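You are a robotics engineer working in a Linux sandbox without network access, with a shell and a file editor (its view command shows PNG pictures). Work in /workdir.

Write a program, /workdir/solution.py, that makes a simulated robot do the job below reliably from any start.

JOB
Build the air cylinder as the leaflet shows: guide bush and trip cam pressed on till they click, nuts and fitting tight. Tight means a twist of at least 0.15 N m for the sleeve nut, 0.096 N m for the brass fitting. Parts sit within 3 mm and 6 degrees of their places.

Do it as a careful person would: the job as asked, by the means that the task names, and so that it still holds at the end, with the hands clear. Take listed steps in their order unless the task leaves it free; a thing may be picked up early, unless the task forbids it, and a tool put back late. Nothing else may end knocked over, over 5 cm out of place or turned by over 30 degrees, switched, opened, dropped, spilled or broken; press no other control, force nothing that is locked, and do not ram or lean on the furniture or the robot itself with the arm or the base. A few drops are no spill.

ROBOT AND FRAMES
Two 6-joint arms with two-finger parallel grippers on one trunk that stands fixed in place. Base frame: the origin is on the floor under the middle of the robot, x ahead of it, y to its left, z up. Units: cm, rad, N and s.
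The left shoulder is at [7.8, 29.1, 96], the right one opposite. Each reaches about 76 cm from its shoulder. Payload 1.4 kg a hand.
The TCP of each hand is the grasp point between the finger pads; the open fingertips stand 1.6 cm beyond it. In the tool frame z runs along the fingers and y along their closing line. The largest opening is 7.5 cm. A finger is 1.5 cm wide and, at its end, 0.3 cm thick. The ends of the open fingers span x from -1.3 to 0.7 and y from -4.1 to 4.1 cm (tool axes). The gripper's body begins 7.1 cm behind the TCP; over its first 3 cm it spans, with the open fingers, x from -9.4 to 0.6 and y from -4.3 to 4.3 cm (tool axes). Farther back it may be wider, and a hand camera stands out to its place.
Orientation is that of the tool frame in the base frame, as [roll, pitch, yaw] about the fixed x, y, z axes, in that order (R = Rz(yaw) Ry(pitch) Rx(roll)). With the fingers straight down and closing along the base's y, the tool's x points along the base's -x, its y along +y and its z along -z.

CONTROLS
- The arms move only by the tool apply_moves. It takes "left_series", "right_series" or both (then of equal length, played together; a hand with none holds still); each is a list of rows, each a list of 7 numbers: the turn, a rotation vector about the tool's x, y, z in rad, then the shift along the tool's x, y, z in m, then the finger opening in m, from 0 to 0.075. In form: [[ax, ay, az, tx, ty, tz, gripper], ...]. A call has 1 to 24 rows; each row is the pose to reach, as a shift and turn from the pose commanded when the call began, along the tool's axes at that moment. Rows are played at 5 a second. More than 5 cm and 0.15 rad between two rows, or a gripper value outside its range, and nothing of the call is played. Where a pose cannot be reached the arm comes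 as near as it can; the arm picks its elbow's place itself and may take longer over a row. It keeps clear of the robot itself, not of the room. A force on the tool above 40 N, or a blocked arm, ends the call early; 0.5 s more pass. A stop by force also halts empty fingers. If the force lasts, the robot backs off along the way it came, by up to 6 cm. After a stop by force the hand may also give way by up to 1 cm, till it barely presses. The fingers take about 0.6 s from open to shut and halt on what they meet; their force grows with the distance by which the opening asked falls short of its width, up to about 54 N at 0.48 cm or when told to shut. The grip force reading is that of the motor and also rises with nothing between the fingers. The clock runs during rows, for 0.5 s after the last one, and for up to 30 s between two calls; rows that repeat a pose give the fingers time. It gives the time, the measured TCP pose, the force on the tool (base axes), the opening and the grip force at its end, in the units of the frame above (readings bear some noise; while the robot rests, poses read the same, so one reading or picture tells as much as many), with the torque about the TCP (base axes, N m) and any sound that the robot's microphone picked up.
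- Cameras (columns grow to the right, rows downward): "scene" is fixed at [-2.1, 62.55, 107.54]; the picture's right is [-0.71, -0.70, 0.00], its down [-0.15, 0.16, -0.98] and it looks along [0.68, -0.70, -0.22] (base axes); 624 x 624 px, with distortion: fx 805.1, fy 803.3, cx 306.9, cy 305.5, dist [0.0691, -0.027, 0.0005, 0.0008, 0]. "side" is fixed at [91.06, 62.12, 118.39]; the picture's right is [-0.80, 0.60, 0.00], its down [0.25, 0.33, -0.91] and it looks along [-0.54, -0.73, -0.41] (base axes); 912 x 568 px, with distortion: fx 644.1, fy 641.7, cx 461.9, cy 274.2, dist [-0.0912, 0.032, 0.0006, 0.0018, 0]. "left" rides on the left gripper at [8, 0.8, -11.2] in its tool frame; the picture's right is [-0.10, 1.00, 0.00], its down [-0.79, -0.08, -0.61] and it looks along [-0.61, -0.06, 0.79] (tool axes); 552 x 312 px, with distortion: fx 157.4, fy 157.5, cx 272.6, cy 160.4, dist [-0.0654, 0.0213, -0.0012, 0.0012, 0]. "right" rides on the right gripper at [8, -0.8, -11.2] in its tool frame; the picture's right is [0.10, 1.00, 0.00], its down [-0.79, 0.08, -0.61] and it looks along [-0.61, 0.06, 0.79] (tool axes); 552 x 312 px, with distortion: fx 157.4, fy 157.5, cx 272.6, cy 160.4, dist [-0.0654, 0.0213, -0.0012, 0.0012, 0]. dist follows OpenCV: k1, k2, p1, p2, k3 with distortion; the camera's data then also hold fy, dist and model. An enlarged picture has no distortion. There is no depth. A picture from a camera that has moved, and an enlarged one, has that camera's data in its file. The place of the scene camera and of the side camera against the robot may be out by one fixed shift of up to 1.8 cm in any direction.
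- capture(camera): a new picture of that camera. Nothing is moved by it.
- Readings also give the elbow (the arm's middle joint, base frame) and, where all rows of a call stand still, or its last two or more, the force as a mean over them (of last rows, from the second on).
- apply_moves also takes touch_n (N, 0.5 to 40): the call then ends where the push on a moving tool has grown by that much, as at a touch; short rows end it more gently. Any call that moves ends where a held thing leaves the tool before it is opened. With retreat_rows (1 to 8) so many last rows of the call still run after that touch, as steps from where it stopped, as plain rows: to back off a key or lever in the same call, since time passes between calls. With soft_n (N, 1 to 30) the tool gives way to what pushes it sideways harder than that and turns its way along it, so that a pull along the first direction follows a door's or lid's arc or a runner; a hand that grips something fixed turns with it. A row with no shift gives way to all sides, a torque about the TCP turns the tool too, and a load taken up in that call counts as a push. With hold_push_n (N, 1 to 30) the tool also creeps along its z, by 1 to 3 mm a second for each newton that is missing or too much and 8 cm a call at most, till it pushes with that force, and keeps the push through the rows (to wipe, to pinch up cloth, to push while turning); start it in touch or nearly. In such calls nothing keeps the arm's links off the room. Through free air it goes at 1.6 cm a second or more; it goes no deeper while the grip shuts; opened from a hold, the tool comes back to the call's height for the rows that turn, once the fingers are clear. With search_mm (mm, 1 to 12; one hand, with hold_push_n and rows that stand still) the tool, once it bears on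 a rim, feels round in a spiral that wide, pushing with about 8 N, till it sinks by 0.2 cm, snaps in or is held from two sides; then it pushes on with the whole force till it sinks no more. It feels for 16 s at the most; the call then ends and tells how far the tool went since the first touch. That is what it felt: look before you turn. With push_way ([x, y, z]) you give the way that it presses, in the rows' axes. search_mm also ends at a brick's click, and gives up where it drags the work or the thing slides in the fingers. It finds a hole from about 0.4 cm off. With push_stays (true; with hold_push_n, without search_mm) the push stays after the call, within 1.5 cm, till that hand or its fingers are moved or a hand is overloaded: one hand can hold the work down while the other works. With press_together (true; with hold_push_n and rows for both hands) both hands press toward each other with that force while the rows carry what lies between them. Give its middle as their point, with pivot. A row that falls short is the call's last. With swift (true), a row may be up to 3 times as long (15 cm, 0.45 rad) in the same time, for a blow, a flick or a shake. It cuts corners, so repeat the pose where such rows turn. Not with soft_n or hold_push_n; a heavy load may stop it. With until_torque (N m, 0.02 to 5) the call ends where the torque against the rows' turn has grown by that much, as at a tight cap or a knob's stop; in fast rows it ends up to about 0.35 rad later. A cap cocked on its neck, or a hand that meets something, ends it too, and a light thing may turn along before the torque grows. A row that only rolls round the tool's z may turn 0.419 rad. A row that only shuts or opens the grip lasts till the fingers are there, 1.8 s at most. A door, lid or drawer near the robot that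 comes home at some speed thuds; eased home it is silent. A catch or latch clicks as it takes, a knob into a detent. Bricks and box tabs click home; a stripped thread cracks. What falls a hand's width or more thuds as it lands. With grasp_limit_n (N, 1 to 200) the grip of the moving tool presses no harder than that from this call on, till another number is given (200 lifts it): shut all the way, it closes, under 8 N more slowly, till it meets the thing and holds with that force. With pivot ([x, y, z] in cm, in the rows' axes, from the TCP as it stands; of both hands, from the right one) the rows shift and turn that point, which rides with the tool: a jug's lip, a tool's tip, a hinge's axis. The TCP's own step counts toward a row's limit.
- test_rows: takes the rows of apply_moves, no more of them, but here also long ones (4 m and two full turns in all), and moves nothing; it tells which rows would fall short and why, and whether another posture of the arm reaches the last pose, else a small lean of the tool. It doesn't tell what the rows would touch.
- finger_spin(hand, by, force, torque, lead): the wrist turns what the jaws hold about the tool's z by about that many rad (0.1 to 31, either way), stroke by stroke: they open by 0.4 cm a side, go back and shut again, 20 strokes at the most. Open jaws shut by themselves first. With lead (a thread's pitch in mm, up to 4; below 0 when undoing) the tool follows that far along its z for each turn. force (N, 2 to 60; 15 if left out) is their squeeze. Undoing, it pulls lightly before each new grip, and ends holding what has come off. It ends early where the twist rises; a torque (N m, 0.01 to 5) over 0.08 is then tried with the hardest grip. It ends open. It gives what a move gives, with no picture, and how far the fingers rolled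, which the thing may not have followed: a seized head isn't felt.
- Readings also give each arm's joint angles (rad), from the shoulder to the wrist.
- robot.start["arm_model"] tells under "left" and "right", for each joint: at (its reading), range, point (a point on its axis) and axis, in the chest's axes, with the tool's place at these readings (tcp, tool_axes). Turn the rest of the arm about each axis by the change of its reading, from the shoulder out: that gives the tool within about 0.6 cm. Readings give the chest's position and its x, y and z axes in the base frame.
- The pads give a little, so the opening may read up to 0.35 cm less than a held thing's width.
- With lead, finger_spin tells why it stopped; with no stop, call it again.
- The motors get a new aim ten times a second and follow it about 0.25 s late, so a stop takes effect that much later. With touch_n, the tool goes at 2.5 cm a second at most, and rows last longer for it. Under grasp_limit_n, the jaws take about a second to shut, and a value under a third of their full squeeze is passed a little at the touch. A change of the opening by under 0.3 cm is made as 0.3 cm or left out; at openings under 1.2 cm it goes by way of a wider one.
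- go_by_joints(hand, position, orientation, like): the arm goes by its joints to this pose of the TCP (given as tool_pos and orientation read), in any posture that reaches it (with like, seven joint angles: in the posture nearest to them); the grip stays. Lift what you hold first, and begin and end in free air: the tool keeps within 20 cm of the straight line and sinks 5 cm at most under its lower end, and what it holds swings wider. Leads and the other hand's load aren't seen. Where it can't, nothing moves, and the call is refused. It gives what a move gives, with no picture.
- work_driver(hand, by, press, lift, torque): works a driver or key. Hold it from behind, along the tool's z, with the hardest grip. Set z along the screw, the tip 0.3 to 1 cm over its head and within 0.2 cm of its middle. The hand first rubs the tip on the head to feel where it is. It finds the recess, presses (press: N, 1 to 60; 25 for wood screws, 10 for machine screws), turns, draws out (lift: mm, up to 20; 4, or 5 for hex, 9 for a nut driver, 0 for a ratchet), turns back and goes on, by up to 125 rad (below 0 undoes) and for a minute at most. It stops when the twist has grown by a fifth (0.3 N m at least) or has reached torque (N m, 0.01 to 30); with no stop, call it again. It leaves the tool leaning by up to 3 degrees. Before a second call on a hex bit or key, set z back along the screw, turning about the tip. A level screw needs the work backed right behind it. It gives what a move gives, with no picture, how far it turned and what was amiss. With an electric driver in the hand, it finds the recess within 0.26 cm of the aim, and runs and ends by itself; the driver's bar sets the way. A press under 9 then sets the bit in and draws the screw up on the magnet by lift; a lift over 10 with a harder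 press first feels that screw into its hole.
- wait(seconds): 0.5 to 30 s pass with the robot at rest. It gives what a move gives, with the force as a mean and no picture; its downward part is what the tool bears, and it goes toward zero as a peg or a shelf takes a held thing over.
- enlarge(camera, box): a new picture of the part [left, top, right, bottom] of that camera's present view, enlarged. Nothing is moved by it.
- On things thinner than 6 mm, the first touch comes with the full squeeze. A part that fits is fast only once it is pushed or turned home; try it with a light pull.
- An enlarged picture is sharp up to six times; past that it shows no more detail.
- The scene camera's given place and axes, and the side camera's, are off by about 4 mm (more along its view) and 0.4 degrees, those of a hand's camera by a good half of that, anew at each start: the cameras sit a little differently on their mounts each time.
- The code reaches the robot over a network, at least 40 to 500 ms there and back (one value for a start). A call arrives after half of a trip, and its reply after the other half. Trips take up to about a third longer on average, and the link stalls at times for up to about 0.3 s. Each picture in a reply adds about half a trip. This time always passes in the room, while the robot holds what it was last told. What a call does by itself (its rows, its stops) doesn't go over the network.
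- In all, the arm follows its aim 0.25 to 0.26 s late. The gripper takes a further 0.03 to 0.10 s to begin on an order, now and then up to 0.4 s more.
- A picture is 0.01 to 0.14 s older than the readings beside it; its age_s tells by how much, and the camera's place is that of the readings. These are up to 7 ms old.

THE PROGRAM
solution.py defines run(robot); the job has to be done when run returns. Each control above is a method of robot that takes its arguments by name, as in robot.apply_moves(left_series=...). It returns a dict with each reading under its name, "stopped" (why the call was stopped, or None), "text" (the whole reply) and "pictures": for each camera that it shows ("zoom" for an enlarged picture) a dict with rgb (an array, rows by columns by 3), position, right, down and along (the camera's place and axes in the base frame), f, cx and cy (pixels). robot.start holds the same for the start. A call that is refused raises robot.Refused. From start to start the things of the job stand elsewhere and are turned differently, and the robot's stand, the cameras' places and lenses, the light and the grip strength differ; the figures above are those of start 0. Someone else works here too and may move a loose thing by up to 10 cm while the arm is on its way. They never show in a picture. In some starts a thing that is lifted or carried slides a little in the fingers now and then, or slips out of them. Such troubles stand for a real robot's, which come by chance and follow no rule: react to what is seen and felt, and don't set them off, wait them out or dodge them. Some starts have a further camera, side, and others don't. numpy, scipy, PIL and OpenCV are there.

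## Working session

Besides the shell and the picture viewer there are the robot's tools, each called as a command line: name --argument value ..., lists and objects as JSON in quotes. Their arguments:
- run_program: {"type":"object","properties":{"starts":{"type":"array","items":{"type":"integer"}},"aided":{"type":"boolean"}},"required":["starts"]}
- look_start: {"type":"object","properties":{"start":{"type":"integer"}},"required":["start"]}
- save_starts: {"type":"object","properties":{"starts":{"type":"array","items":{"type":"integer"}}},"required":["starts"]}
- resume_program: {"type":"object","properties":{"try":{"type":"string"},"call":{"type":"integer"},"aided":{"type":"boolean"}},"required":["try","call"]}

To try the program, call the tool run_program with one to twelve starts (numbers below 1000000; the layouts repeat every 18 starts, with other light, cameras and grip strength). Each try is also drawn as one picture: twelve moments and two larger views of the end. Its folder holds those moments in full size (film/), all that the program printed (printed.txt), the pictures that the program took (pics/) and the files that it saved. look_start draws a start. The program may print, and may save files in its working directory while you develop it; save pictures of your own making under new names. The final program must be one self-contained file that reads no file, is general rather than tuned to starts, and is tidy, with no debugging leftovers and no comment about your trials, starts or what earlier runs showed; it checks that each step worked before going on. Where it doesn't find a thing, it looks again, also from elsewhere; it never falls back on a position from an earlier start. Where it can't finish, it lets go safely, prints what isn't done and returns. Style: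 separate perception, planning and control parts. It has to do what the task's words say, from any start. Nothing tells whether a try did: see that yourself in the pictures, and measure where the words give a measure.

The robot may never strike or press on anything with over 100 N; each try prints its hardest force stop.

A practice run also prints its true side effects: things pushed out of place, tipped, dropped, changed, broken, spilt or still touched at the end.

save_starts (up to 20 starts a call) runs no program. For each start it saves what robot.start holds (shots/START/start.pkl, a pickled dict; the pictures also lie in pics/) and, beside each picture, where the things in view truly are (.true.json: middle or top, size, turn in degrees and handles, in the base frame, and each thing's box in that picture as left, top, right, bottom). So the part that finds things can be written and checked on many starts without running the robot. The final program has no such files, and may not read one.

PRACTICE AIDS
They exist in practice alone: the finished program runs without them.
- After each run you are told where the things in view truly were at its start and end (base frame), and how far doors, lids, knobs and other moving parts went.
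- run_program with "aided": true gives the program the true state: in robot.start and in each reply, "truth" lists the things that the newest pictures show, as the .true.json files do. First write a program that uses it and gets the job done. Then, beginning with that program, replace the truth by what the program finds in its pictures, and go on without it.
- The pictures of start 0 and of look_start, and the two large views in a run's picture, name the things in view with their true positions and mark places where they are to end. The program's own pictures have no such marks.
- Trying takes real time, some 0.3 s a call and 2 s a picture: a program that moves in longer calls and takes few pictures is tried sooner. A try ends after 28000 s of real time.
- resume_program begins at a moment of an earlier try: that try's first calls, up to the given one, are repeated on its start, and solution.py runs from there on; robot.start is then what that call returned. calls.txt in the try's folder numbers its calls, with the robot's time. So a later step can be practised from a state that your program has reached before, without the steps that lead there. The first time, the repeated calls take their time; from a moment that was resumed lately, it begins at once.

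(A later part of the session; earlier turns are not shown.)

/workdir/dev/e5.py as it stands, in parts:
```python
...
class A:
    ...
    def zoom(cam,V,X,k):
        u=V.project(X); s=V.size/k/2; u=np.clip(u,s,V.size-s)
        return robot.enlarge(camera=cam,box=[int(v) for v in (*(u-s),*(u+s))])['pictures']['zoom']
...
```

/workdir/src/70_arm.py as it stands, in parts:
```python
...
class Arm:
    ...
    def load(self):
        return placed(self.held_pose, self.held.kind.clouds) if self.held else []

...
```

View /workdir/runs/017_start53/fits/0502.jpg

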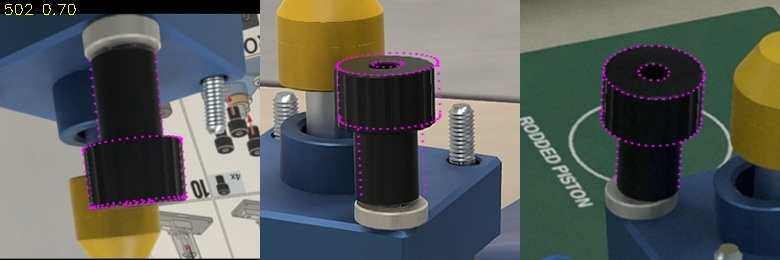

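```bash
cd /workdir; ls runs/00[13]_start0/ runs/003_start0/pics | head -60; ls /tmp/*.png /tmp/*.jpg 2>/dev/null | head -40
```

```text
runs/001_start0/:
calls.txt
film
film.png
pics
printed.txt
s0.png
s1.png
s2.png
s3.png
solution.py
z0.png
z1.png
z2.png
z3.png
z4.png
z5.png

runs/003_start0/:
calls.txt
film
film.png
pics
printed.txt
solution.py

runs/003_start0/pics:
000_left.json
000_left.png
000_right.json
000_right.png
000_scene.json
000_scene.png
000_side.json
000_side.png
002_left.json
002_left.png
003_zoom.json
003_zoom.png
004_zoom.json
004_zoom.png
005_zoom.json
005_zoom.png
006_zoom.json
006_zoom.png
/tmp/a.png
/tmp/b.png
/tmp/sc0.png
/tmp/sc1.png
```

```bash
cd /workdir && python - <<'E'
import cv2, numpy as np, glob
fs=sorted(glob.glob('runs/003_start0/pics/*zoom.png'))+sorted(glob.glob('runs/001_start0/z*.png'))
ims=[cv2.resize(cv2.imread(f),(400,226)) for f in fs][:12]
print(fs)
while len(ims)%3: ims.append(ims[0]*0)
cv2.imwrite('/tmp/m.png',np.vstack([np.hstack(ims[i:i+3]) for i in range(0,len(ims),3)]))
E
```

```text
['runs/003_start0/pics/003_zoom.png', 'runs/003_start0/pics/004_zoom.png', 'runs/003_start0/pics/005_zoom.png', 'runs/003_start0/pics/006_zoom.png', 'runs/001_start0/z0.png', 'runs/001_start0/z1.png', 'runs/001_start0/z2.png', 'runs/001_start0/z3.png', 'runs/001_start0/z4.png', 'runs/001_start0/z5.png']
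```

View /tmp/m.png

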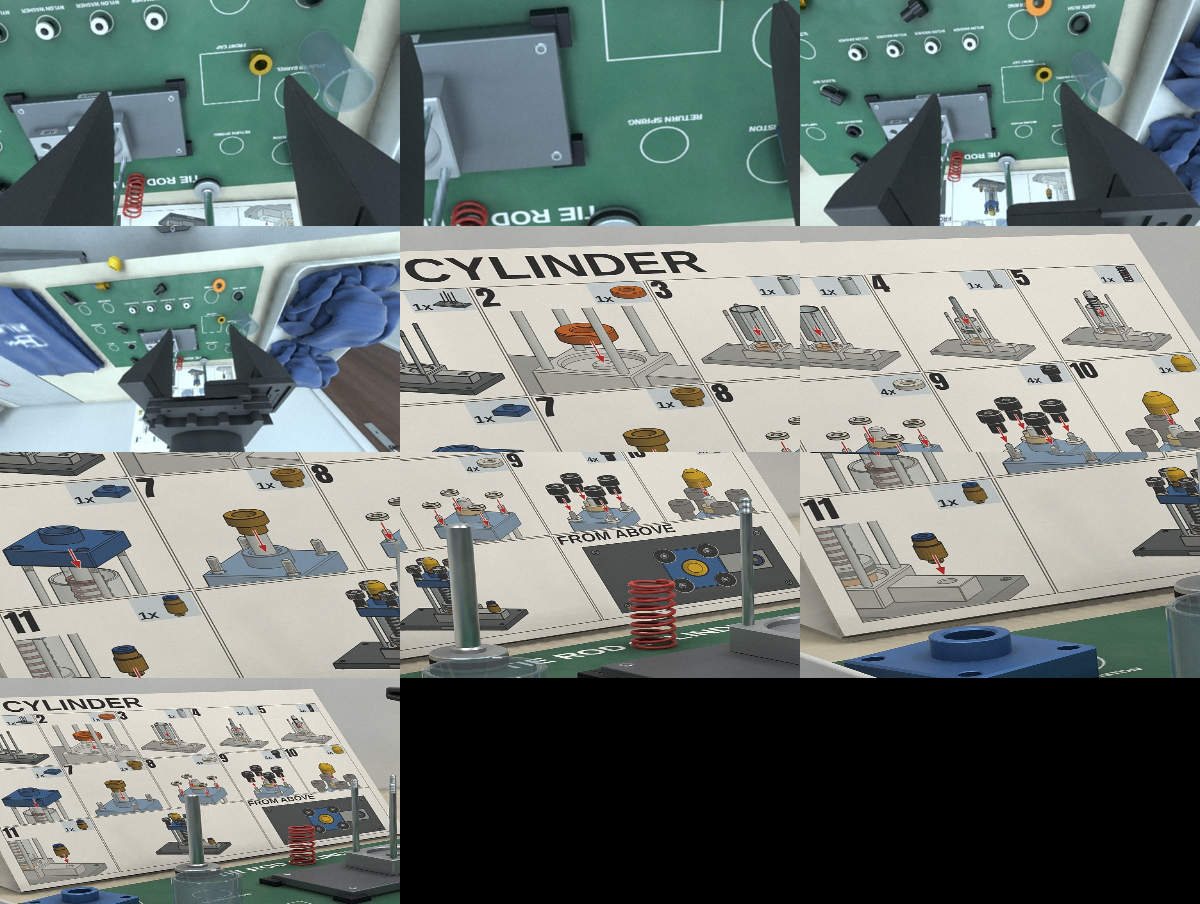

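```bash
cd /workdir && sed -n 170,176p runs/018_start44/calls.txt | cut -c1-400; echo; sed -n '/hold_push/p' runs/017_start53/trace.txt | head -5 | cut -c1-330; grep -A3 "hold_push_n': 14" runs/017_start53/trace.txt | cut -c1-250; python - <<'E'
import pickle
d=pickle.load(open('/workdir/shots/100/start.pkl','rb'))
print([k for k in d]); print(d['arm_model']['left'].keys())
E
```

```text
170 264.6 s apply_moves
171 265.4 s apply_moves
172 267.2 s apply_moves
173 268.2 s apply_moves
174 269.2 s apply_moves
175 270.1 s apply_moves
176 271.1 s apply_moves

248 411.0 apply_moves right 7 [0. 0. 0. 0. 0. 0. 0.] {'hold_push_n': 3, 'push_way': [-0.1722537574957521, -0.004973997377677578, 0.9850400511546127], 'grasp_limit_n': 45} pos [44.51, -13.27, 93.28] F [-2.6, -1.8, 1.8] T [0.03, -0.01, 0.02] w 2.33 38.6 None {}
249 413.1 apply_moves right 7 [0. 0. 0. 0. 0. 0. 0.] {'hold_push_n': 6, 'push_way': [-0.1819615471225735, 8.378440233422692e-05, 0.9833056434033792], 'grasp_limit_n': 45} pos [44.66, -13.36, 93.22] F [-1.3, 0.8, 7.5] T [0.07, 0.16, 0.01] w 2.33 38.5 None {}
250 415.1 apply_moves right 7 [0. 0. 0. 0. 0. 0. 0.] {'hold_push_n': 10, 'push_way': [-0.19174110554029158, 0.0019025884850364422, 0.9814436960943015], 'grasp_limit_n': 45} pos [44.68, -13.42, 93.15] F [-1.3, 0.5, 10.5] T [0.06, 0.1, 0.02] w 2.33 38.9 None {}
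251 417.2 apply_moves right 7 [0. 0. 0. 0. 0. 0. 0.] {'hold_push_n': 14, 'push_way': [-0.19768699379605228, -0.00031852044780711526, 0.9802651432284041], 'grasp_limit_n': 45} pos [44.67, -13.47, 93.0] F [-3.1, 1.4, 12.8] T [0.04, 0.22, 0.03] w 2.33 39.3 None {'heard': 'snap'}
274 453.0 apply_moves right 8 [0. 0. 0. 0. 0. 0. 0.] {'hold_push_n': 3, 'push_way': [0.85645154084541, 0.008950670874374286, 0.5161498267697292]} pos [40.97, -10.55, 93.09] F [-3.2, -0.6, 3.5] T [0.08, -0.03, 0.01] w 2.11 16.8 None {}
251 417.2 apply_moves right 7 [0. 0. 0. 0. 0. 0. 0.] {'hold_push_n': 14, 'push_way': [-0.19768699379605228, -0.00031852044780711526, 0.9802651432284041], 'grasp_limit_n': 45} pos [44.67, -13.47, 93.0] F [-3.1, 1.4, 12.8] T [0.04, 0.22, 0.03] w 2.33 3
252 419.1 apply_moves right 5 [-0.     0.    -0.     0.746 -0.081 -2.489  3.8  ] {} pos [44.66, -13.29, 94.53] F [-0.5, 0.1, 0.2] T [0.01, -0.02, 0.03] w 3.81 0.1 None {}
257 422.1 apply_moves right 1 [0.  0.  0.  0.  0.  0.  3.6] {} pos [44.68, -13.33, 94.45] F [-0.9, -0.7, -0.3] T [-0.01, -0.04, -0.02] w 3.51 0.3 None {}
258 427.5 apply_moves right 22 [-0.343 -0.258  2.303  6.898  4.677 11.651  3.6  ] {} pos [48.49, -23.04, 84.98] F [-1.2, -0.7, 0.2] T [-0.03, 0.02, 0.02] w 3.51 0.1 None {}
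['stopped', 'text', 'time_s', 'left_tool_pos', 'left_orientation', 'left_wrist_force', 'left_torque', 'left_grip_width', 'left_gripper_force', 'left_joint angles', 'left_elbow', 'right_tool_pos', 'right_orientation', 'right_wrist_force', 'right_torque', 'right_grip_width', 'right_gripper_force', 'right_joint angles', 'right_elbow', 'chest position', 'chest axes', 'pictures', 'arm_model']
dict_keys(['at', 'range', 'point', 'axis', 'slides', 'tcp', 'tool_axes'])
```

```bash
cd /workdir && for r in 012_start46 012_start52 014_start46 017_start53 017_start46 017_start44; do echo $r; awk '/STATE 0/{p=1} p||/x^/' runs/$r/log.txt > /tmp/l.txt; [ -s /tmp/l.txt ] || cp runs/$r/log.txt /tmp/l.txt; grep " hand \|held \|lying " /tmp/l.txt | awk '{ if ($4=="hand") printf "%s/%s ", $9, $11; else printf "%s-%s; ", substr($4,1,1), $5 }'; echo; done; sed -n 75,208p src/30_vision.py
```

```text
012_start46
0.78/481 l-buffer; 0.72/264 h-buffer; 0.70/244 l-buffer; 0.70/210 l-buffer; 0.60/199 h-buffer; 0.60/256 l-buffer; 0.52/259 l-buffer; 0.59/237 h-buffer; 0.65/477 h-buffer; 0.64/450 l-buffer; 0.63/354 l-barrel; 0.67/164 h-barrel; 0.66/353 h-barrel; 0.63/335 l-barrel; 0.60/301 l-piston; 0.71/374 h-piston; 0.68/442 h-piston; 0.62/500 l-piston; 0.69/180 l-spring; 
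012_start52
0.69/149 l-buffer; 0.68/364 h-buffer; 0.69/303 l-buffer; 0.65/278 l-buffer; 0.66/606 h-buffer; 0.67/624 l-buffer; 0.58/275 l-buffer; 0.68/232 h-buffer; 0.65/531 h-buffer; 0.70/547 l-buffer; 0.77/732 l-barrel; 0.64/110 h-barrel; 0.68/307 h-barrel; 0.66/222 l-barrel; 0.88/112 l-piston; 0.70/276 h-piston; 0.68/400 h-piston; 0.66/423 l-piston; 0.78/1151 l-spring; 0.65/216 h-spring; 0.00/0 h-spring; 0.46/404 l-spring; 0.69/236 l-front; 0.60/202 h-front; 0.00/0 h-front; 0.00/0 l-front; 
014_start46
0.68/178 l-spring; 0.61/239 h-spring; 0.51/432 l-spring; 0.50/257 l-front; 0.42/191 h-front; 0.60/438 l-front; 0.67/163 l-guide; 0.55/305 h-guide; 0.15/93 h-guide; 0.50/361 l-guide; 0.72/310 l-washer; 0.61/320 h-washer; 0.59/329 l-washer; 0.64/255 l-washer; 0.56/302 h-washer; 0.53/310 l-washer; 0.65/397 l-washer; 0.53/406 h-washer; 0.49/516 l-washer; 0.61/275 l-washer; 0.55/486 h-washer; 0.48/483 l-washer; 
017_start53
0.64/138 l-buffer; 0.60/173 h-buffer; 0.60/210 l-buffer; 0.57/269 l-buffer; 0.61/231 h-buffer; 0.61/478 h-buffer; 0.64/449 l-buffer; 0.85/443 l-barrel; 0.73/371 h-barrel; 0.68/437 h-barrel; 0.65/436 l-barrel; 0.81/868 l-piston; 0.64/189 h-piston; 0.60/279 h-piston; 0.51/261 l-piston; 0.63/280 l-spring; 0.59/224 h-spring; 0.50/390 l-spring; 0.67/317 l-front; 0.63/301 h-front; 0.61/279 l-front; 0.73/318 l-washer; 0.70/593 h-washer; 0.63/569 l-washer; 0.72/223 l-trip; 0.63/497 h-trip; 0.56/457 l-trip; 0.74/149 l-sleeve; 0.53/124 h-sleeve; 0.52/306 h-sleeve; 0.52/314 l-sleeve; 0.44/220 l-sleeve; r-stopped; 0.26/138 l-sleeve; 
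017_start46
0.78/623 l-buffer; 0.72/262 h-buffer; 0.71/251 l-buffer; 0.70/215 l-buffer; 0.61/203 h-buffer; 0.59/248 l-buffer; 0.60/330 l-buffer; 0.56/213 h-buffer; 0.64/456 h-buffer; 0.64/446 l-buffer; 0.65/360 l-barrel; 0.67/166 h-barrel; 0.67/329 h-barrel; 0.60/330 l-barrel; 0.60/315 l-piston; 0.65/265 h-piston; 0.65/366 h-piston; 0.59/448 l-piston; 0.66/171 l-spring; 0.61/236 h-spring; 0.53/451 l-spring; 0.53/274 l-front; 0.53/219 h-front; 0.63/495 l-front; 0.75/391 l-washer; 0.64/355 h-washer; 0.60/387 l-washer; 0.54/190 l-trip; 0.65/521 h-trip; 0.59/560 l-trip; 0.67/212 l-sleeve; 0.65/127 h-sleeve; 0.34/139 h-sleeve; 0.46/241 l-sleeve; 0.50/212 l-sleeve; r-None; r-None; r-stopped; r-None; 0.30/127 l-sleeve; 
017_start44
0.75/201 l-brass; 0.60/270 h-brass; 0.55/372 h-brass; 0.52/336 l-brass; 0.63/348 l-brass; 0.62/331 l-brass; 
class Marks:
    """What a picture shows across the expected edges of a model.

    For each model point: the offsets (pixels along the edge's normal) and strengths of the
    clearest steps or white lines near it, and how its own offset changes as the point moves.
    """

    CANDIDATES, STEP = 4, 0.5

    def __init__(self, view, points, tangents, reach, line_width=None, weight=1.0):
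        pixels = view.project(points)
        along = unit(view.project(points + 0.01 * tangents) - pixels)
        across = along[:, ::-1] * [-1, 1]
        slopes = [((view.project(points + 0.01 * axis) - pixels) * across).sum(1) / 0.01 for axis in np.eye(3)]
        self.points, self.slopes, self.reach, self.weight = points, np.stack(slopes, 1), reach, weight
        blur = 0.8 if line_width is None else float(np.clip(0.35 * line_width, 0.8, 3.0))
        offsets = np.arange(-reach - 3 * blur, reach + 3 * blur + 0.01, self.STEP)
        grid = pixels[:, None] + across[:, None] * offsets[None, :, None]
        profiles = sum(sample(view.tone, grid + slide * along[:, None]) for slide in (-1.3, 0, 1.3)) / 3
        if line_width is None:
            slope = gaussian_filter1d(profiles, blur / self.STEP, axis=1, order=1) / self.STEP
            response = np.sqrt((slope ** 2).mean(2))
        else:
            bend = gaussian_filter1d(profiles[..., 0], blur / self.STEP, axis=1, order=2)
            response = -bend * (blur / self.STEP) ** 2
        left, middle, right = response[:, :-2], response[:, 1:-1], response[:, 2:]
        peaks = np.where((middle > left) & (middle >= right) & (np.abs(offsets[1:-1]) <= reach)
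                         & view.shows(grid[:, 1:-1], 2), np.maximum(middle, 0), 0)
        places = offsets[1:-1] + self.STEP * 0.5 * (left - right) / np.minimum(left - 2 * middle + right, -1e-6)
        best = np.argsort(-peaks, axis=1)[:, :self.CANDIDATES]
        heights = np.take_along_axis(peaks, best, 1)
        self.offsets = np.clip(np.take_along_axis(places, best, 1), -2 * reach, 2 * reach)
        self.strengths = heights ** 2 / (heights ** 2 + 3.0 ** 2 + (0.3 * heights[:, :1]) ** 2)

    def jacobian(self, about):
        """Change of the offsets as the points shift and turn about a place."""
        return np.c_[self.slopes, np.cross(self.points - about, self.slopes)]


class Fit:
    """A fitted pose, its covariance, and how many of the expected edge points were found."""

    def __init__(self, pose, covariance, expected, found):
        self.pose, self.covariance, self.expected, self.found = pose, covariance, expected, found
        self.share = found / max(expected, 1)

    def spread_at(self, point):
        """Standard deviation of a point that rides with the pose, in its worst direction."""
        lever = np.c_[np.eye(3), -cross_matrix(point - self.pose[:3, 3])]
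        return float(np.sqrt(np.linalg.eigvalsh(lever @ self.covariance @ lever.T)[-1]))


def stiffness(shift, turn, axes=None):
    """Information matrix of a pose known to within these spreads along and about the given axes."""
    axes = np.kron(np.eye(2), np.eye(3) if axes is None else axes)
    return axes @ np.diag(1 / np.r_[np.ones(3) * shift, np.ones(3) * turn] ** 2) @ axes.T


def narrowing(first, last):
    """Tolerances that close in from first to last."""
    count = max(2, int(np.log(max(first, last) / last) / np.log(1.7)) + 2)
    return tuple(np.geomspace(max(first, last), last, count))


def align(pose, find_marks, tolerances, prior_information, prior=None, sign=1):
    """Moves a pose until the model's edges lie on those of the pictures.

    find_marks(pose, tolerance) gives the Marks for a pose. With sign -1 the pose is that of the
    camera and the model stands still.
    """
    prior = pose if prior is None else prior
    information, expected, found = prior_information, 0, 0.0
    for tolerance in tolerances:
        marks = find_marks(pose, tolerance)
        if not marks:
            break
        jacobian = sign * np.vstack([m.jacobian(pose[:3, 3]) for m in marks])
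        offsets, strengths = np.vstack([m.offsets for m in marks]), np.vstack([m.strengths for m in marks])
        reach = np.concatenate([np.full(len(m.points), m.reach) for m in marks])
        trust = np.concatenate([np.full(len(m.points), m.weight) for m in marks])
        pull = prior_information @ difference(prior, pose)
        motion = np.zeros(6)
        for share in (0.6, 0.6, 0.45, 0.45, 0.33, 0.33, 0.25, 0.25):
            width = np.maximum(share * reach, 0.7)
            match = strengths * np.exp(-0.5 * ((offsets - (jacobian @ motion)[:, None]) / width[:, None]) ** 2)
            total = match.sum(1)
            target = (match * offsets).sum(1) / (total + 1e-9)
            weight = trust * total / (total + 0.25) / (1.0 + width ** 2)
            information = prior_information + jacobian.T @ (jacobian * weight[:, None])
            motion = np.linalg.solve(information, pull + jacobian.T @ (weight * target))
        pose = moved(pose, motion)
        expected, found = float(trust.sum()), float(trust @ match.max(1))
    return Fit(pose, np.linalg.inv(information), expected, found)


def body_marks(view, shape, pose, occluders, tolerance, weight=1.0, line_width=None, pixel_spacing=4):
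    """Marks of one body in one view, as a list; tolerance is how far off it may be, in cm."""
    scale = view.scale_at(pose[:3, 3])
    points, tangents = visible_edges(view, shape, pose, occluders, np.clip(pixel_spacing / scale, 0.06, 0.6))
    if len(points) < 4:
        return []
    scale = view.scale_at(np.median(points, 0))
    return [Marks(view, points, tangents, float(np.clip(tolerance * scale, 1.6, 24)),
                  line_width and line_width * scale, weight)]


def fit_camera(views, pose, prior_information, tolerances, landmarks=(), carried=(), occluders=()):
    """Finds the pose of the camera that took the views.

    landmarks are further bodies of known pose, occluders only hide things, and carried bodies
    (posed in the camera's frame) ride with the camera.
    """
    standing = list(views[0].blockers)

    def set_pose(candidate):
        for view in views:
            view.pose, view.blockers = candidate, standing + [(shape, candidate @ place) for shape, place in carried]

    def find_marks(candidate, tolerance):
        set_pose(candidate)
        fixed, marks = [(FIXTURE, np.eye(4)), *landmarks], []
        for view in views:
            marks += body_marks(view, PATTERN, np.eye(4), [*fixed, *occluders], tolerance, 1.0, PRINT_WIDTH)
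            if tolerance > 0.25:
                marks += body_marks(view, MAT, np.eye(4), [*fixed, *occluders], tolerance, 0.5)
            for body in fixed:
                marks += body_marks(view, *body, [b for b in [*fixed, *occluders] if b is not body], tolerance, 0.5)
        return marks

    fit = align(pose, find_marks, tolerances, prior_information, sign=-1)
    for view in views:
        view.blockers = standing
    return fit
```

```bash
cd /workdir && grep -i "bush\|pressed\|lowered\|spring\|cap" runs/014_start46/log.txt | grep -v find | sed 's/  */ /g' | cut -c1-210; grep "lying.*\(ring\|barrel\|piston\|spring\)\|lowered" runs/017_start53/log.txt | sed 's/  */ /g' | cut -c1-200; cat dev/plantest.py dev/lib.py
```

```text
 260 389 #315 PLAN spring 2.5 [r t20 l20 r2 c0.0 at [-19.1 21.5 2.9]] [r t20 l20 r10 c2.2 at [ 0. 0. 10.6]]
 273 409 #323 lying spring merit 0.75 n 894 [-0.012 -0.01 -0.072 -0.006 0.007 0.002] | at [-19.11 21.49 2.87] tilt 0.0 | true [-19.1 21.5 3. ] tilt 0
 278 420 #330 grip spring width 2.34 of 2.40 force 12.1
 286 425 #335 held spring merit 0.70 n 674 [ 0.036 0.033 -0.035 -0.015 0.004 0.006] spread 0.003 | at [-0.28 0.32 20.75] tilt 1.3 | true [-0.3 0.3 20.7] tilt 1
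 293 434 #339 lowered True miss [-0.057 0.043 0.136 -0.003 -0. -0.004] force [0.8, 0.7, 0.3]
 298 438 #344 lying spring merit 1.41 n 109 [ 0.126 0.262 -0.068 0.053 -0.12 0.001] | at [0.13 0.26 8.38] tilt 7.5 | true [-0.1 0.1 8.6] tilt 0
 299 438 #344 PLAN front cap 0.6 [r t39 l40 r10 c0.1 at [10.2 4. 1.6]] [r t40 l40 r7 c0.5 at [ 0. 0. 12.7]]
 308 445 #350 lying front cap merit 0.70 n 2750 [ 0.001 0.017 0.006 0.001 -0.003 0.001] | at [10.19 4.02 1.6 ] tilt 0.1 | true [10.2 4. 1.6] tilt 0
 319 461 #359 grip front cap width 5.80 of 5.80 force 20.8
 328 464 #364 held front cap merit 0.63 n 2614 [ 0.036 -0.172 0.004 0.008 0.003 0.007] spread 0.004 | at [ 0.33 -0.39 19.08] tilt 1.0 | true [ 0.3 -0.4 19.1] tilt 1
 335 473 #368 lowered False miss [-0.104 0.077 1.412 0.004 0.008 -0.001] force [-0.8, -1.0, -1.9]
 343 476 #373 lying front cap merit 0.67 n 2500 [-0.034 -0.031 0.096 -0.002 -0. -0.005] | at [-0.03 -0.03 12.8 ] tilt 0.1 | true [ 0. 0. 12.8] tilt 0
 343 476 #373 PLAN guide bush 2.0 [r t20 l-20 r2 c0.0 at [-17.5 3. 0.9]] [r t19 l-20 r5 c1.4 at [ 0. 0. 14.2]]
 353 489 #380 lying guide bush merit 0.82 n 776 [-0.002 -0.02 -0. -0.015 -0.002 -0. ] | at [-17.5 2.98 0.93] tilt 1.0 | true [-17.5 3. 0.9] tilt 0
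 359 498 #386 grip guide bush width 2.24 of 2.30 force 16.0
 368 503 #391 held guide bush merit 0.94 n 605 [ 0.051 0.038 0.015 -0.018 0.022 -0.006] spread 0.003 | at [ 0.15 0.04 18.92] tilt 1.3 | true [ 0.2 0. 18.9] tilt 1
 376 513 #399 lowered True miss [ 0.042 -0.003 0.247 0.001 0.005 0.001] force [1.5, 0.1, 2.5]
 381 515 #400 pressed 10 foot 13.37 [1.4, -2.4, 9.8] _gripper_force: 50.1 | right_joint angles: [0.408, 0.637, 0.0, 1.36, 1.028, 1.211, 1.653] | right_elbow: [22.3, -22.99, 117.19] | right joints allow a turn a
 386 517 #401 pressed 20 foot 13.01 [-0.7, -8.2, 20.5] 50.0 | right_joint angles: [0.401, 0.641, 0.0, 1.377, 1.007, 1.185, 1.648] | right_elbow: [22.4, -23.02, 117.19] | right joints allow a turn about the tool
 391 520 #402 pressed 30 foot 12.27 [0.6, -14.1, 28.0] pper_force: 49.9 | right_joint angles: [0.394, 0.654, 0.0, 1.396, 0.991, 1.157, 1.639] | right_elbow: [22.69, -23.01, 116.9] | right joints allow a turn ab
 396 520 #406 held guide bush merit 0.92 n 37 [-0.561 0.01 0.786 0.003 -0.105 0.002] spread 0.128 | at [-0.39 0.09 12.28] tilt 1.0 | true [ 0. 0.1 14.4] tilt 0
 405 524 #411 lying guide bush merit 1.05 n 383 [-0.048 -0.045 0.116 -0.017 0.017 -0. ] | at [-0.05 -0.05 14.37] tilt 1.4 | true [ 0. 0.1 14.4] tilt 0
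 442 563 #440 lowered True miss [-0.121 -0.057 0.232 -0.009 0.002 0.001] force [-0.6, -0.3, -0.1]
 479 600 #466 lowered True miss [-0.103 -0.118 -0.116 -0.004 -0. 0.004] force [3.3, 1.4, -0.3]
 517 635 #492 lowered True miss [ 0.005 -0. -0.035 0.002 -0.003 0.001] force [-1.7, 2.5, -0.8]
 556 669 #517 lowered True miss [-0.108 -0.084 0.023 -0.003 -0. 0.004] force [0.2, 0.4, -0.1]
 260 100 #61 lying buffer ring merit 0.74 n 1070 [-0.018 0.072 -0.001 0.035 0.006 0. ] | at [-19.71 12.57 0.49] tilt 178.0 | true [-19.7 12.5 0.5] tilt 0
 290 121 #72 lowered True miss [ 0.014 0.044 0.178 0.001 0. -0.001] force [0.0, -0.7, -0.9]
 297 123 #77 lying buffer ring merit 1.01 n 642 [ 0.104 0.095 0.067 -0.007 -0.002 0.001] | at [ 0.1 -6.1 3.71] tilt 0.4 | true [ 0.1 -6.1 3.7] tilt 0
 342 148 #82 lying buffer ring merit 1.07 n 690 [-0.012 -0.007 -0.011 0.004 0.006 -0. ] | at [ 0.09 -6.11 3.7 ] tilt 0.3 | true [ 0.1 -6.1 3.7] tilt 0
 388 176 #97 lowered True miss [ 0.018 0.058 0.032 -0.002 0.005 -0.005] force [0.1, -0.5, 0.3]
 397 180 #102 lying buffer ring merit 1.09 n 571 [-0.017 0.157 0.178 -0.122 -0.007 0. ] | at [-0.02 0.16 3.88] tilt 7.0 | true [0. 0.2 3.9] tilt 7
 415 194 #108 lying barrel merit 1.01 n 1110 [ 0.014 0.024 0.005 0. -0.004 -0. ] | at [-6.1 26.91 4.16] tilt 0.1 | true [-6.1 26.9 4.2] tilt 0
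 447 216 #123 lowered True miss [ 0.045 0.053 0.034 -0.004 -0.003 0.002] force [0.6, 0.4, 0.3]
 458 222 #129 lying barrel merit 0.93 n 1057 [ 0.037 0.028 -0.041 -0.002 -0.002 -0.001] | at [0.04 0.03 7.36] tilt 0.2 | true [0. 0. 7.4] tilt 0
 469 230 #135 lying piston merit 0.82 n 1177 [ 0.013 0.024 -0.037 0.003 0.001 0. ] | at [ 3.21 21.12 6.23] tilt 0.3 | true [ 3.2 21.1 6.2] tilt 0
 512 259 #152 lowered True miss [ 0.213 0.064 0.089 -0.003 0.009 -0.001] force [0.1, 0.1, 5.3]
 521 263 #157 lying piston merit 0.86 n 396 [ 0.117 -0.085 0.014 -0.003 -0.004 0. ] | at [ 0.12 -0.08 10.41] tilt 0.3 | true [ 0.1 -0.1 10.4] tilt 0
 544 279 #163 lying spring merit 0.84 n 697 [ 0.001 -0.018 -0.049 0.048 -0.002 0. ] | at [-19.71 -8.18 2.88] tilt 2.1 | true [-19.7 -8.2 3. ] tilt 0
 576 305 #177 lowered True miss [0.04 0.024 0.179 0.003 0.003 0.001] force [2.2, -0.1, 0.0]
 583 309 #182 lying spring merit 0.76 n 51 [-0.197 0.004 0.189 0.225 0.104 0. ] | at [-0.2 0. 8.74] tilt 14.2 | true [ 0.1 -0.1 8.6] tilt 0
 626 346 #202 lowered True miss [ 0.105 0.065 0.049 -0.002 0.008 0.001] force [0.2, -0.7, -0.3]
 673 377 #222 lowered True miss [-0.076 0.023 0.199 -0.001 0. -0.002] force [0.1, 0.0, 0.9]
exec(open('dev/lib.py').read())
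R=pickle.load(open('dev/truthfit.pkl','rb')); ROOMS=pickle.load(open('dev/rooms.pkl','rb'))
class FakeArm:
    def __init__(s,st,side,o):
        s.side=side; s.chain=Chain(st['arm_model'][side],np.array(st['chest position'],float)); s.kinematics=Kinematics(s.chain,o); s.body=ArmBody(s.kinematics,np.copysign(.8,s.chain.base[1]))
def describe(h):
    g=inverse(h.station.pose)@h.tool; lean=np.degrees(np.arctan2(g[:3,2]@cross(g[:3,1],Z_AXIS),-g[2,2]))
    return '%s t%d l%d r%.0f c%.1f'%(h.arm.side[0],np.degrees(np.arccos(-h.tool[2,2])),round(lean),h.rise,h.cost)
def job(s):
    st,tr,o=shot(s%18); arms=[FakeArm(st,h,o) for h in('left','right')]; out=[]
    room=[(FIXTURE,np.eye(4)),(SHIRTS,np.eye(4)),*zip((TRUNK,TRAY,LEAFLET),ROOMS[s])]
    parts=[[KINDS[r[0]],r[1],False] for r in R[s]]; T0=time.time()
    for pl in PLACES[:int(os.environ.get("N",99))]:
        p=next(p for p in parts if p[0] is pl.kind and not p[2]); t0=time.time()
        C=Carriage(pl,arms,room+[(q[0].shape,q[1]) for q in parts if q is not p]); c,h=C.first_move(p[1])
        d=f'{pl.kind.name.split()[-1]} {c:.1f} x{len(C.log) if h else 0} {time.time()-t0:.0f}s'
        if h and len(sys.argv)>1: d+=' '+' | '.join(describe(a)+' > '+describe(b)+' z%.1f'%b.station.pose[2,3] for a,b in C.log)+' drop %.1f\n'%(C.log[-1][1].station.pose[2,3]-pl.pose[2,3])
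        out.append(d); p[1],p[2]=pl.pose,True
    print(s,int(o[0]),'%.0fs'%(time.time()-T0),', '.join(out),flush=True)
if __name__=='__main__':
  import multiprocessing as mp
  with mp.Pool(2) as p: p.map(job,[int(a) for a in sys.argv[1:]] or range(18,36),1)
import sys, glob, pickle, json, time, os
from PIL import Image
for _f in sorted(glob.glob('/workdir/src/*.py')): exec(compile(open(_f).read(),_f,'exec'))
np.set_printoptions(precision=3,suppress=True,linewidth=200)
def dots(view,X,im=None,scale=1,col=(255,0,255),r=10):
    if im is None: im=cv2.resize(view.rgb,None,fx=scale,fy=scale,interpolation=cv2.INTER_CUBIC)
    for u in (view.project(X)+0.5)*scale-0.5:
        if abs(u).max()<5e3: cv2.circle(im,(int(round(u[0]*16)),int(round(u[1]*16))),r,col,-1,cv2.LINE_AA,4)
    return im
def show(view,bodies,scale=1,im=None,col=(255,0,255),px=5,occ=()):
    for b in bodies:
        X,_=visible_edges(view,*b,[o for o in list(bodies)+list(occ) if o is not b],np.clip(px/scale/view.scale_at(b[1][:3,3]),0.04,0.8)); im=dots(view,X,im,scale,col)
    return im
def sheet(ims,cols,path='/tmp/a.png',width=None):
    h=max(i.shape[0] for i in ims); w=max(i.shape[1] for i in ims); rows=-(-len(ims)//cols); W=np.zeros((rows*h,cols*w,3),np.uint8)
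    for k,i in enumerate(ims): W[k//cols*h:k//cols*h+i.shape[0],k%cols*w:k%cols*w+i.shape[1]]=i
    if width: W=cv2.resize(W,None,fx=width/W.shape[1],fy=width/W.shape[1],interpolation=cv2.INTER_AREA)
    Image.fromarray(W).save(path)
def label(im,t): cv2.putText(im,str(t),(5,18),0,0.6,(255,255,0),2); return im
def shot(s):
    st=pickle.load(open(f'/workdir/shots/{s}/start.pkl','rb')); T={}
    for c in st['pictures']:
        for t in json.load(open(f'/workdir/shots/{s}/pics/000_{c}.true.json'))['things']: T[(t['name'],tuple(t['centre']))]=t
    tr=list(T.values()); o=np.mean([t['centre'] for t in tr if 'washer' in t['name']],0)+[12.5,0,-1.1]
    return st,tr,o
KINDS={'buffer ring':RING,'cylinder barrel':BARREL,'rodded piston':PISTON,'return spring':SPRING,'front cap':CAP,'guide bush':BUSH,'nylon washer':WASHER,'sleeve nut':NUT,'trip cam':CAM,'brass fitting':FITTING}
def rpose(r,h): return frame(r[h+'_tool_pos'],Rotation.from_euler('xyz',r[h+'_orientation']).as_matrix())
def crop(V,X,rad,out=200,bodies=()):
    u=V.project(X); s=max(8,rad*V.scale_at(X)); k=out/(2*s)
    im=cv2.warpAffine(V.rgb,np.array([[k,0,out/2-k*u[0]],[0,k,out/2-k*u[1]]]),(out,out),flags=cv2.INTER_CUBIC)
    for b in bodies:
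        P,_=visible_edges(V,*b,[],rad/25)
        for q in (V.project(P)-u)*k+out/2:
            if abs(q).max()<2e3: cv2.circle(im,(int(q[0]*16),int(q[1]*16)),8,(255,0,255),-1,cv2.LINE_AA,4)
    return im
def note(*a): print(*a)
def trace_fit(*a): pass
def dict_view(d):
    bl=[]
    for hs,p in d['blockers']:
        s=Shape()
        for h in hs: s.add_hull(h)
        bl.append((s,p))
    return View(d['camera'],d,d['pose'],bl)
def survey(s):
    d=pickle.load(open(glob.glob(f'/workdir/runs/0[01]?_start{s}/survey.pkl')[-1] if s not in(19,31) else f'/workdir/runs/009_start{s}/survey.pkl','rb'))
    return d,[dict_view(v) for v in d['views']]
```

```bash
cd /workdir && python - <<'E'
import cv2, numpy as np, glob
ims=[cv2.imread(f'runs/017_start53/fits/{n}.jpg') for n in ('0115','0135','0157','0182')]
w=max(i.shape[1] for i in ims)
cv2.imwrite('/tmp/m.png',np.vstack([np.pad(i,((0,0),(0,w-i.shape[1]),(0,0))) for i in ims]))
E
grep "lying" runs/017_start53/log.txt | cut -c1-50 | head -14
```

```text
 260  100 #61 lying buffer ring merit 0.74 n 1070 
 297  123 #77 lying buffer ring merit 1.01 n 642 [
 342  148 #82 lying buffer ring merit 1.07 n 690 [
 397  180 #102 lying buffer ring merit 1.09 n 571 
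 415  194 #108 lying barrel merit 1.01 n 1110 [ 0.
 458  222 #129 lying barrel merit 0.93 n 1057 [ 0.
 469  230 #135 lying piston merit 0.82 n 1177 [ 0.
 521  263 #157 lying piston merit 0.86 n 396 [ 0.1
 544  279 #163 lying spring merit 0.84 n 697 [ 0.0
 583  309 #182 lying spring merit 0.76 n 51 [-0.19
 592  315 #188 lying front cap merit 0.79 n 2231 [
 634  348 #207 lying front cap merit 0.74 n 2214 [
 650  363 #213 lying washer merit 1.04 n 338 [ 0.0
 682  379 #227 lying washer merit 1.06 n 239 [-0.0
```

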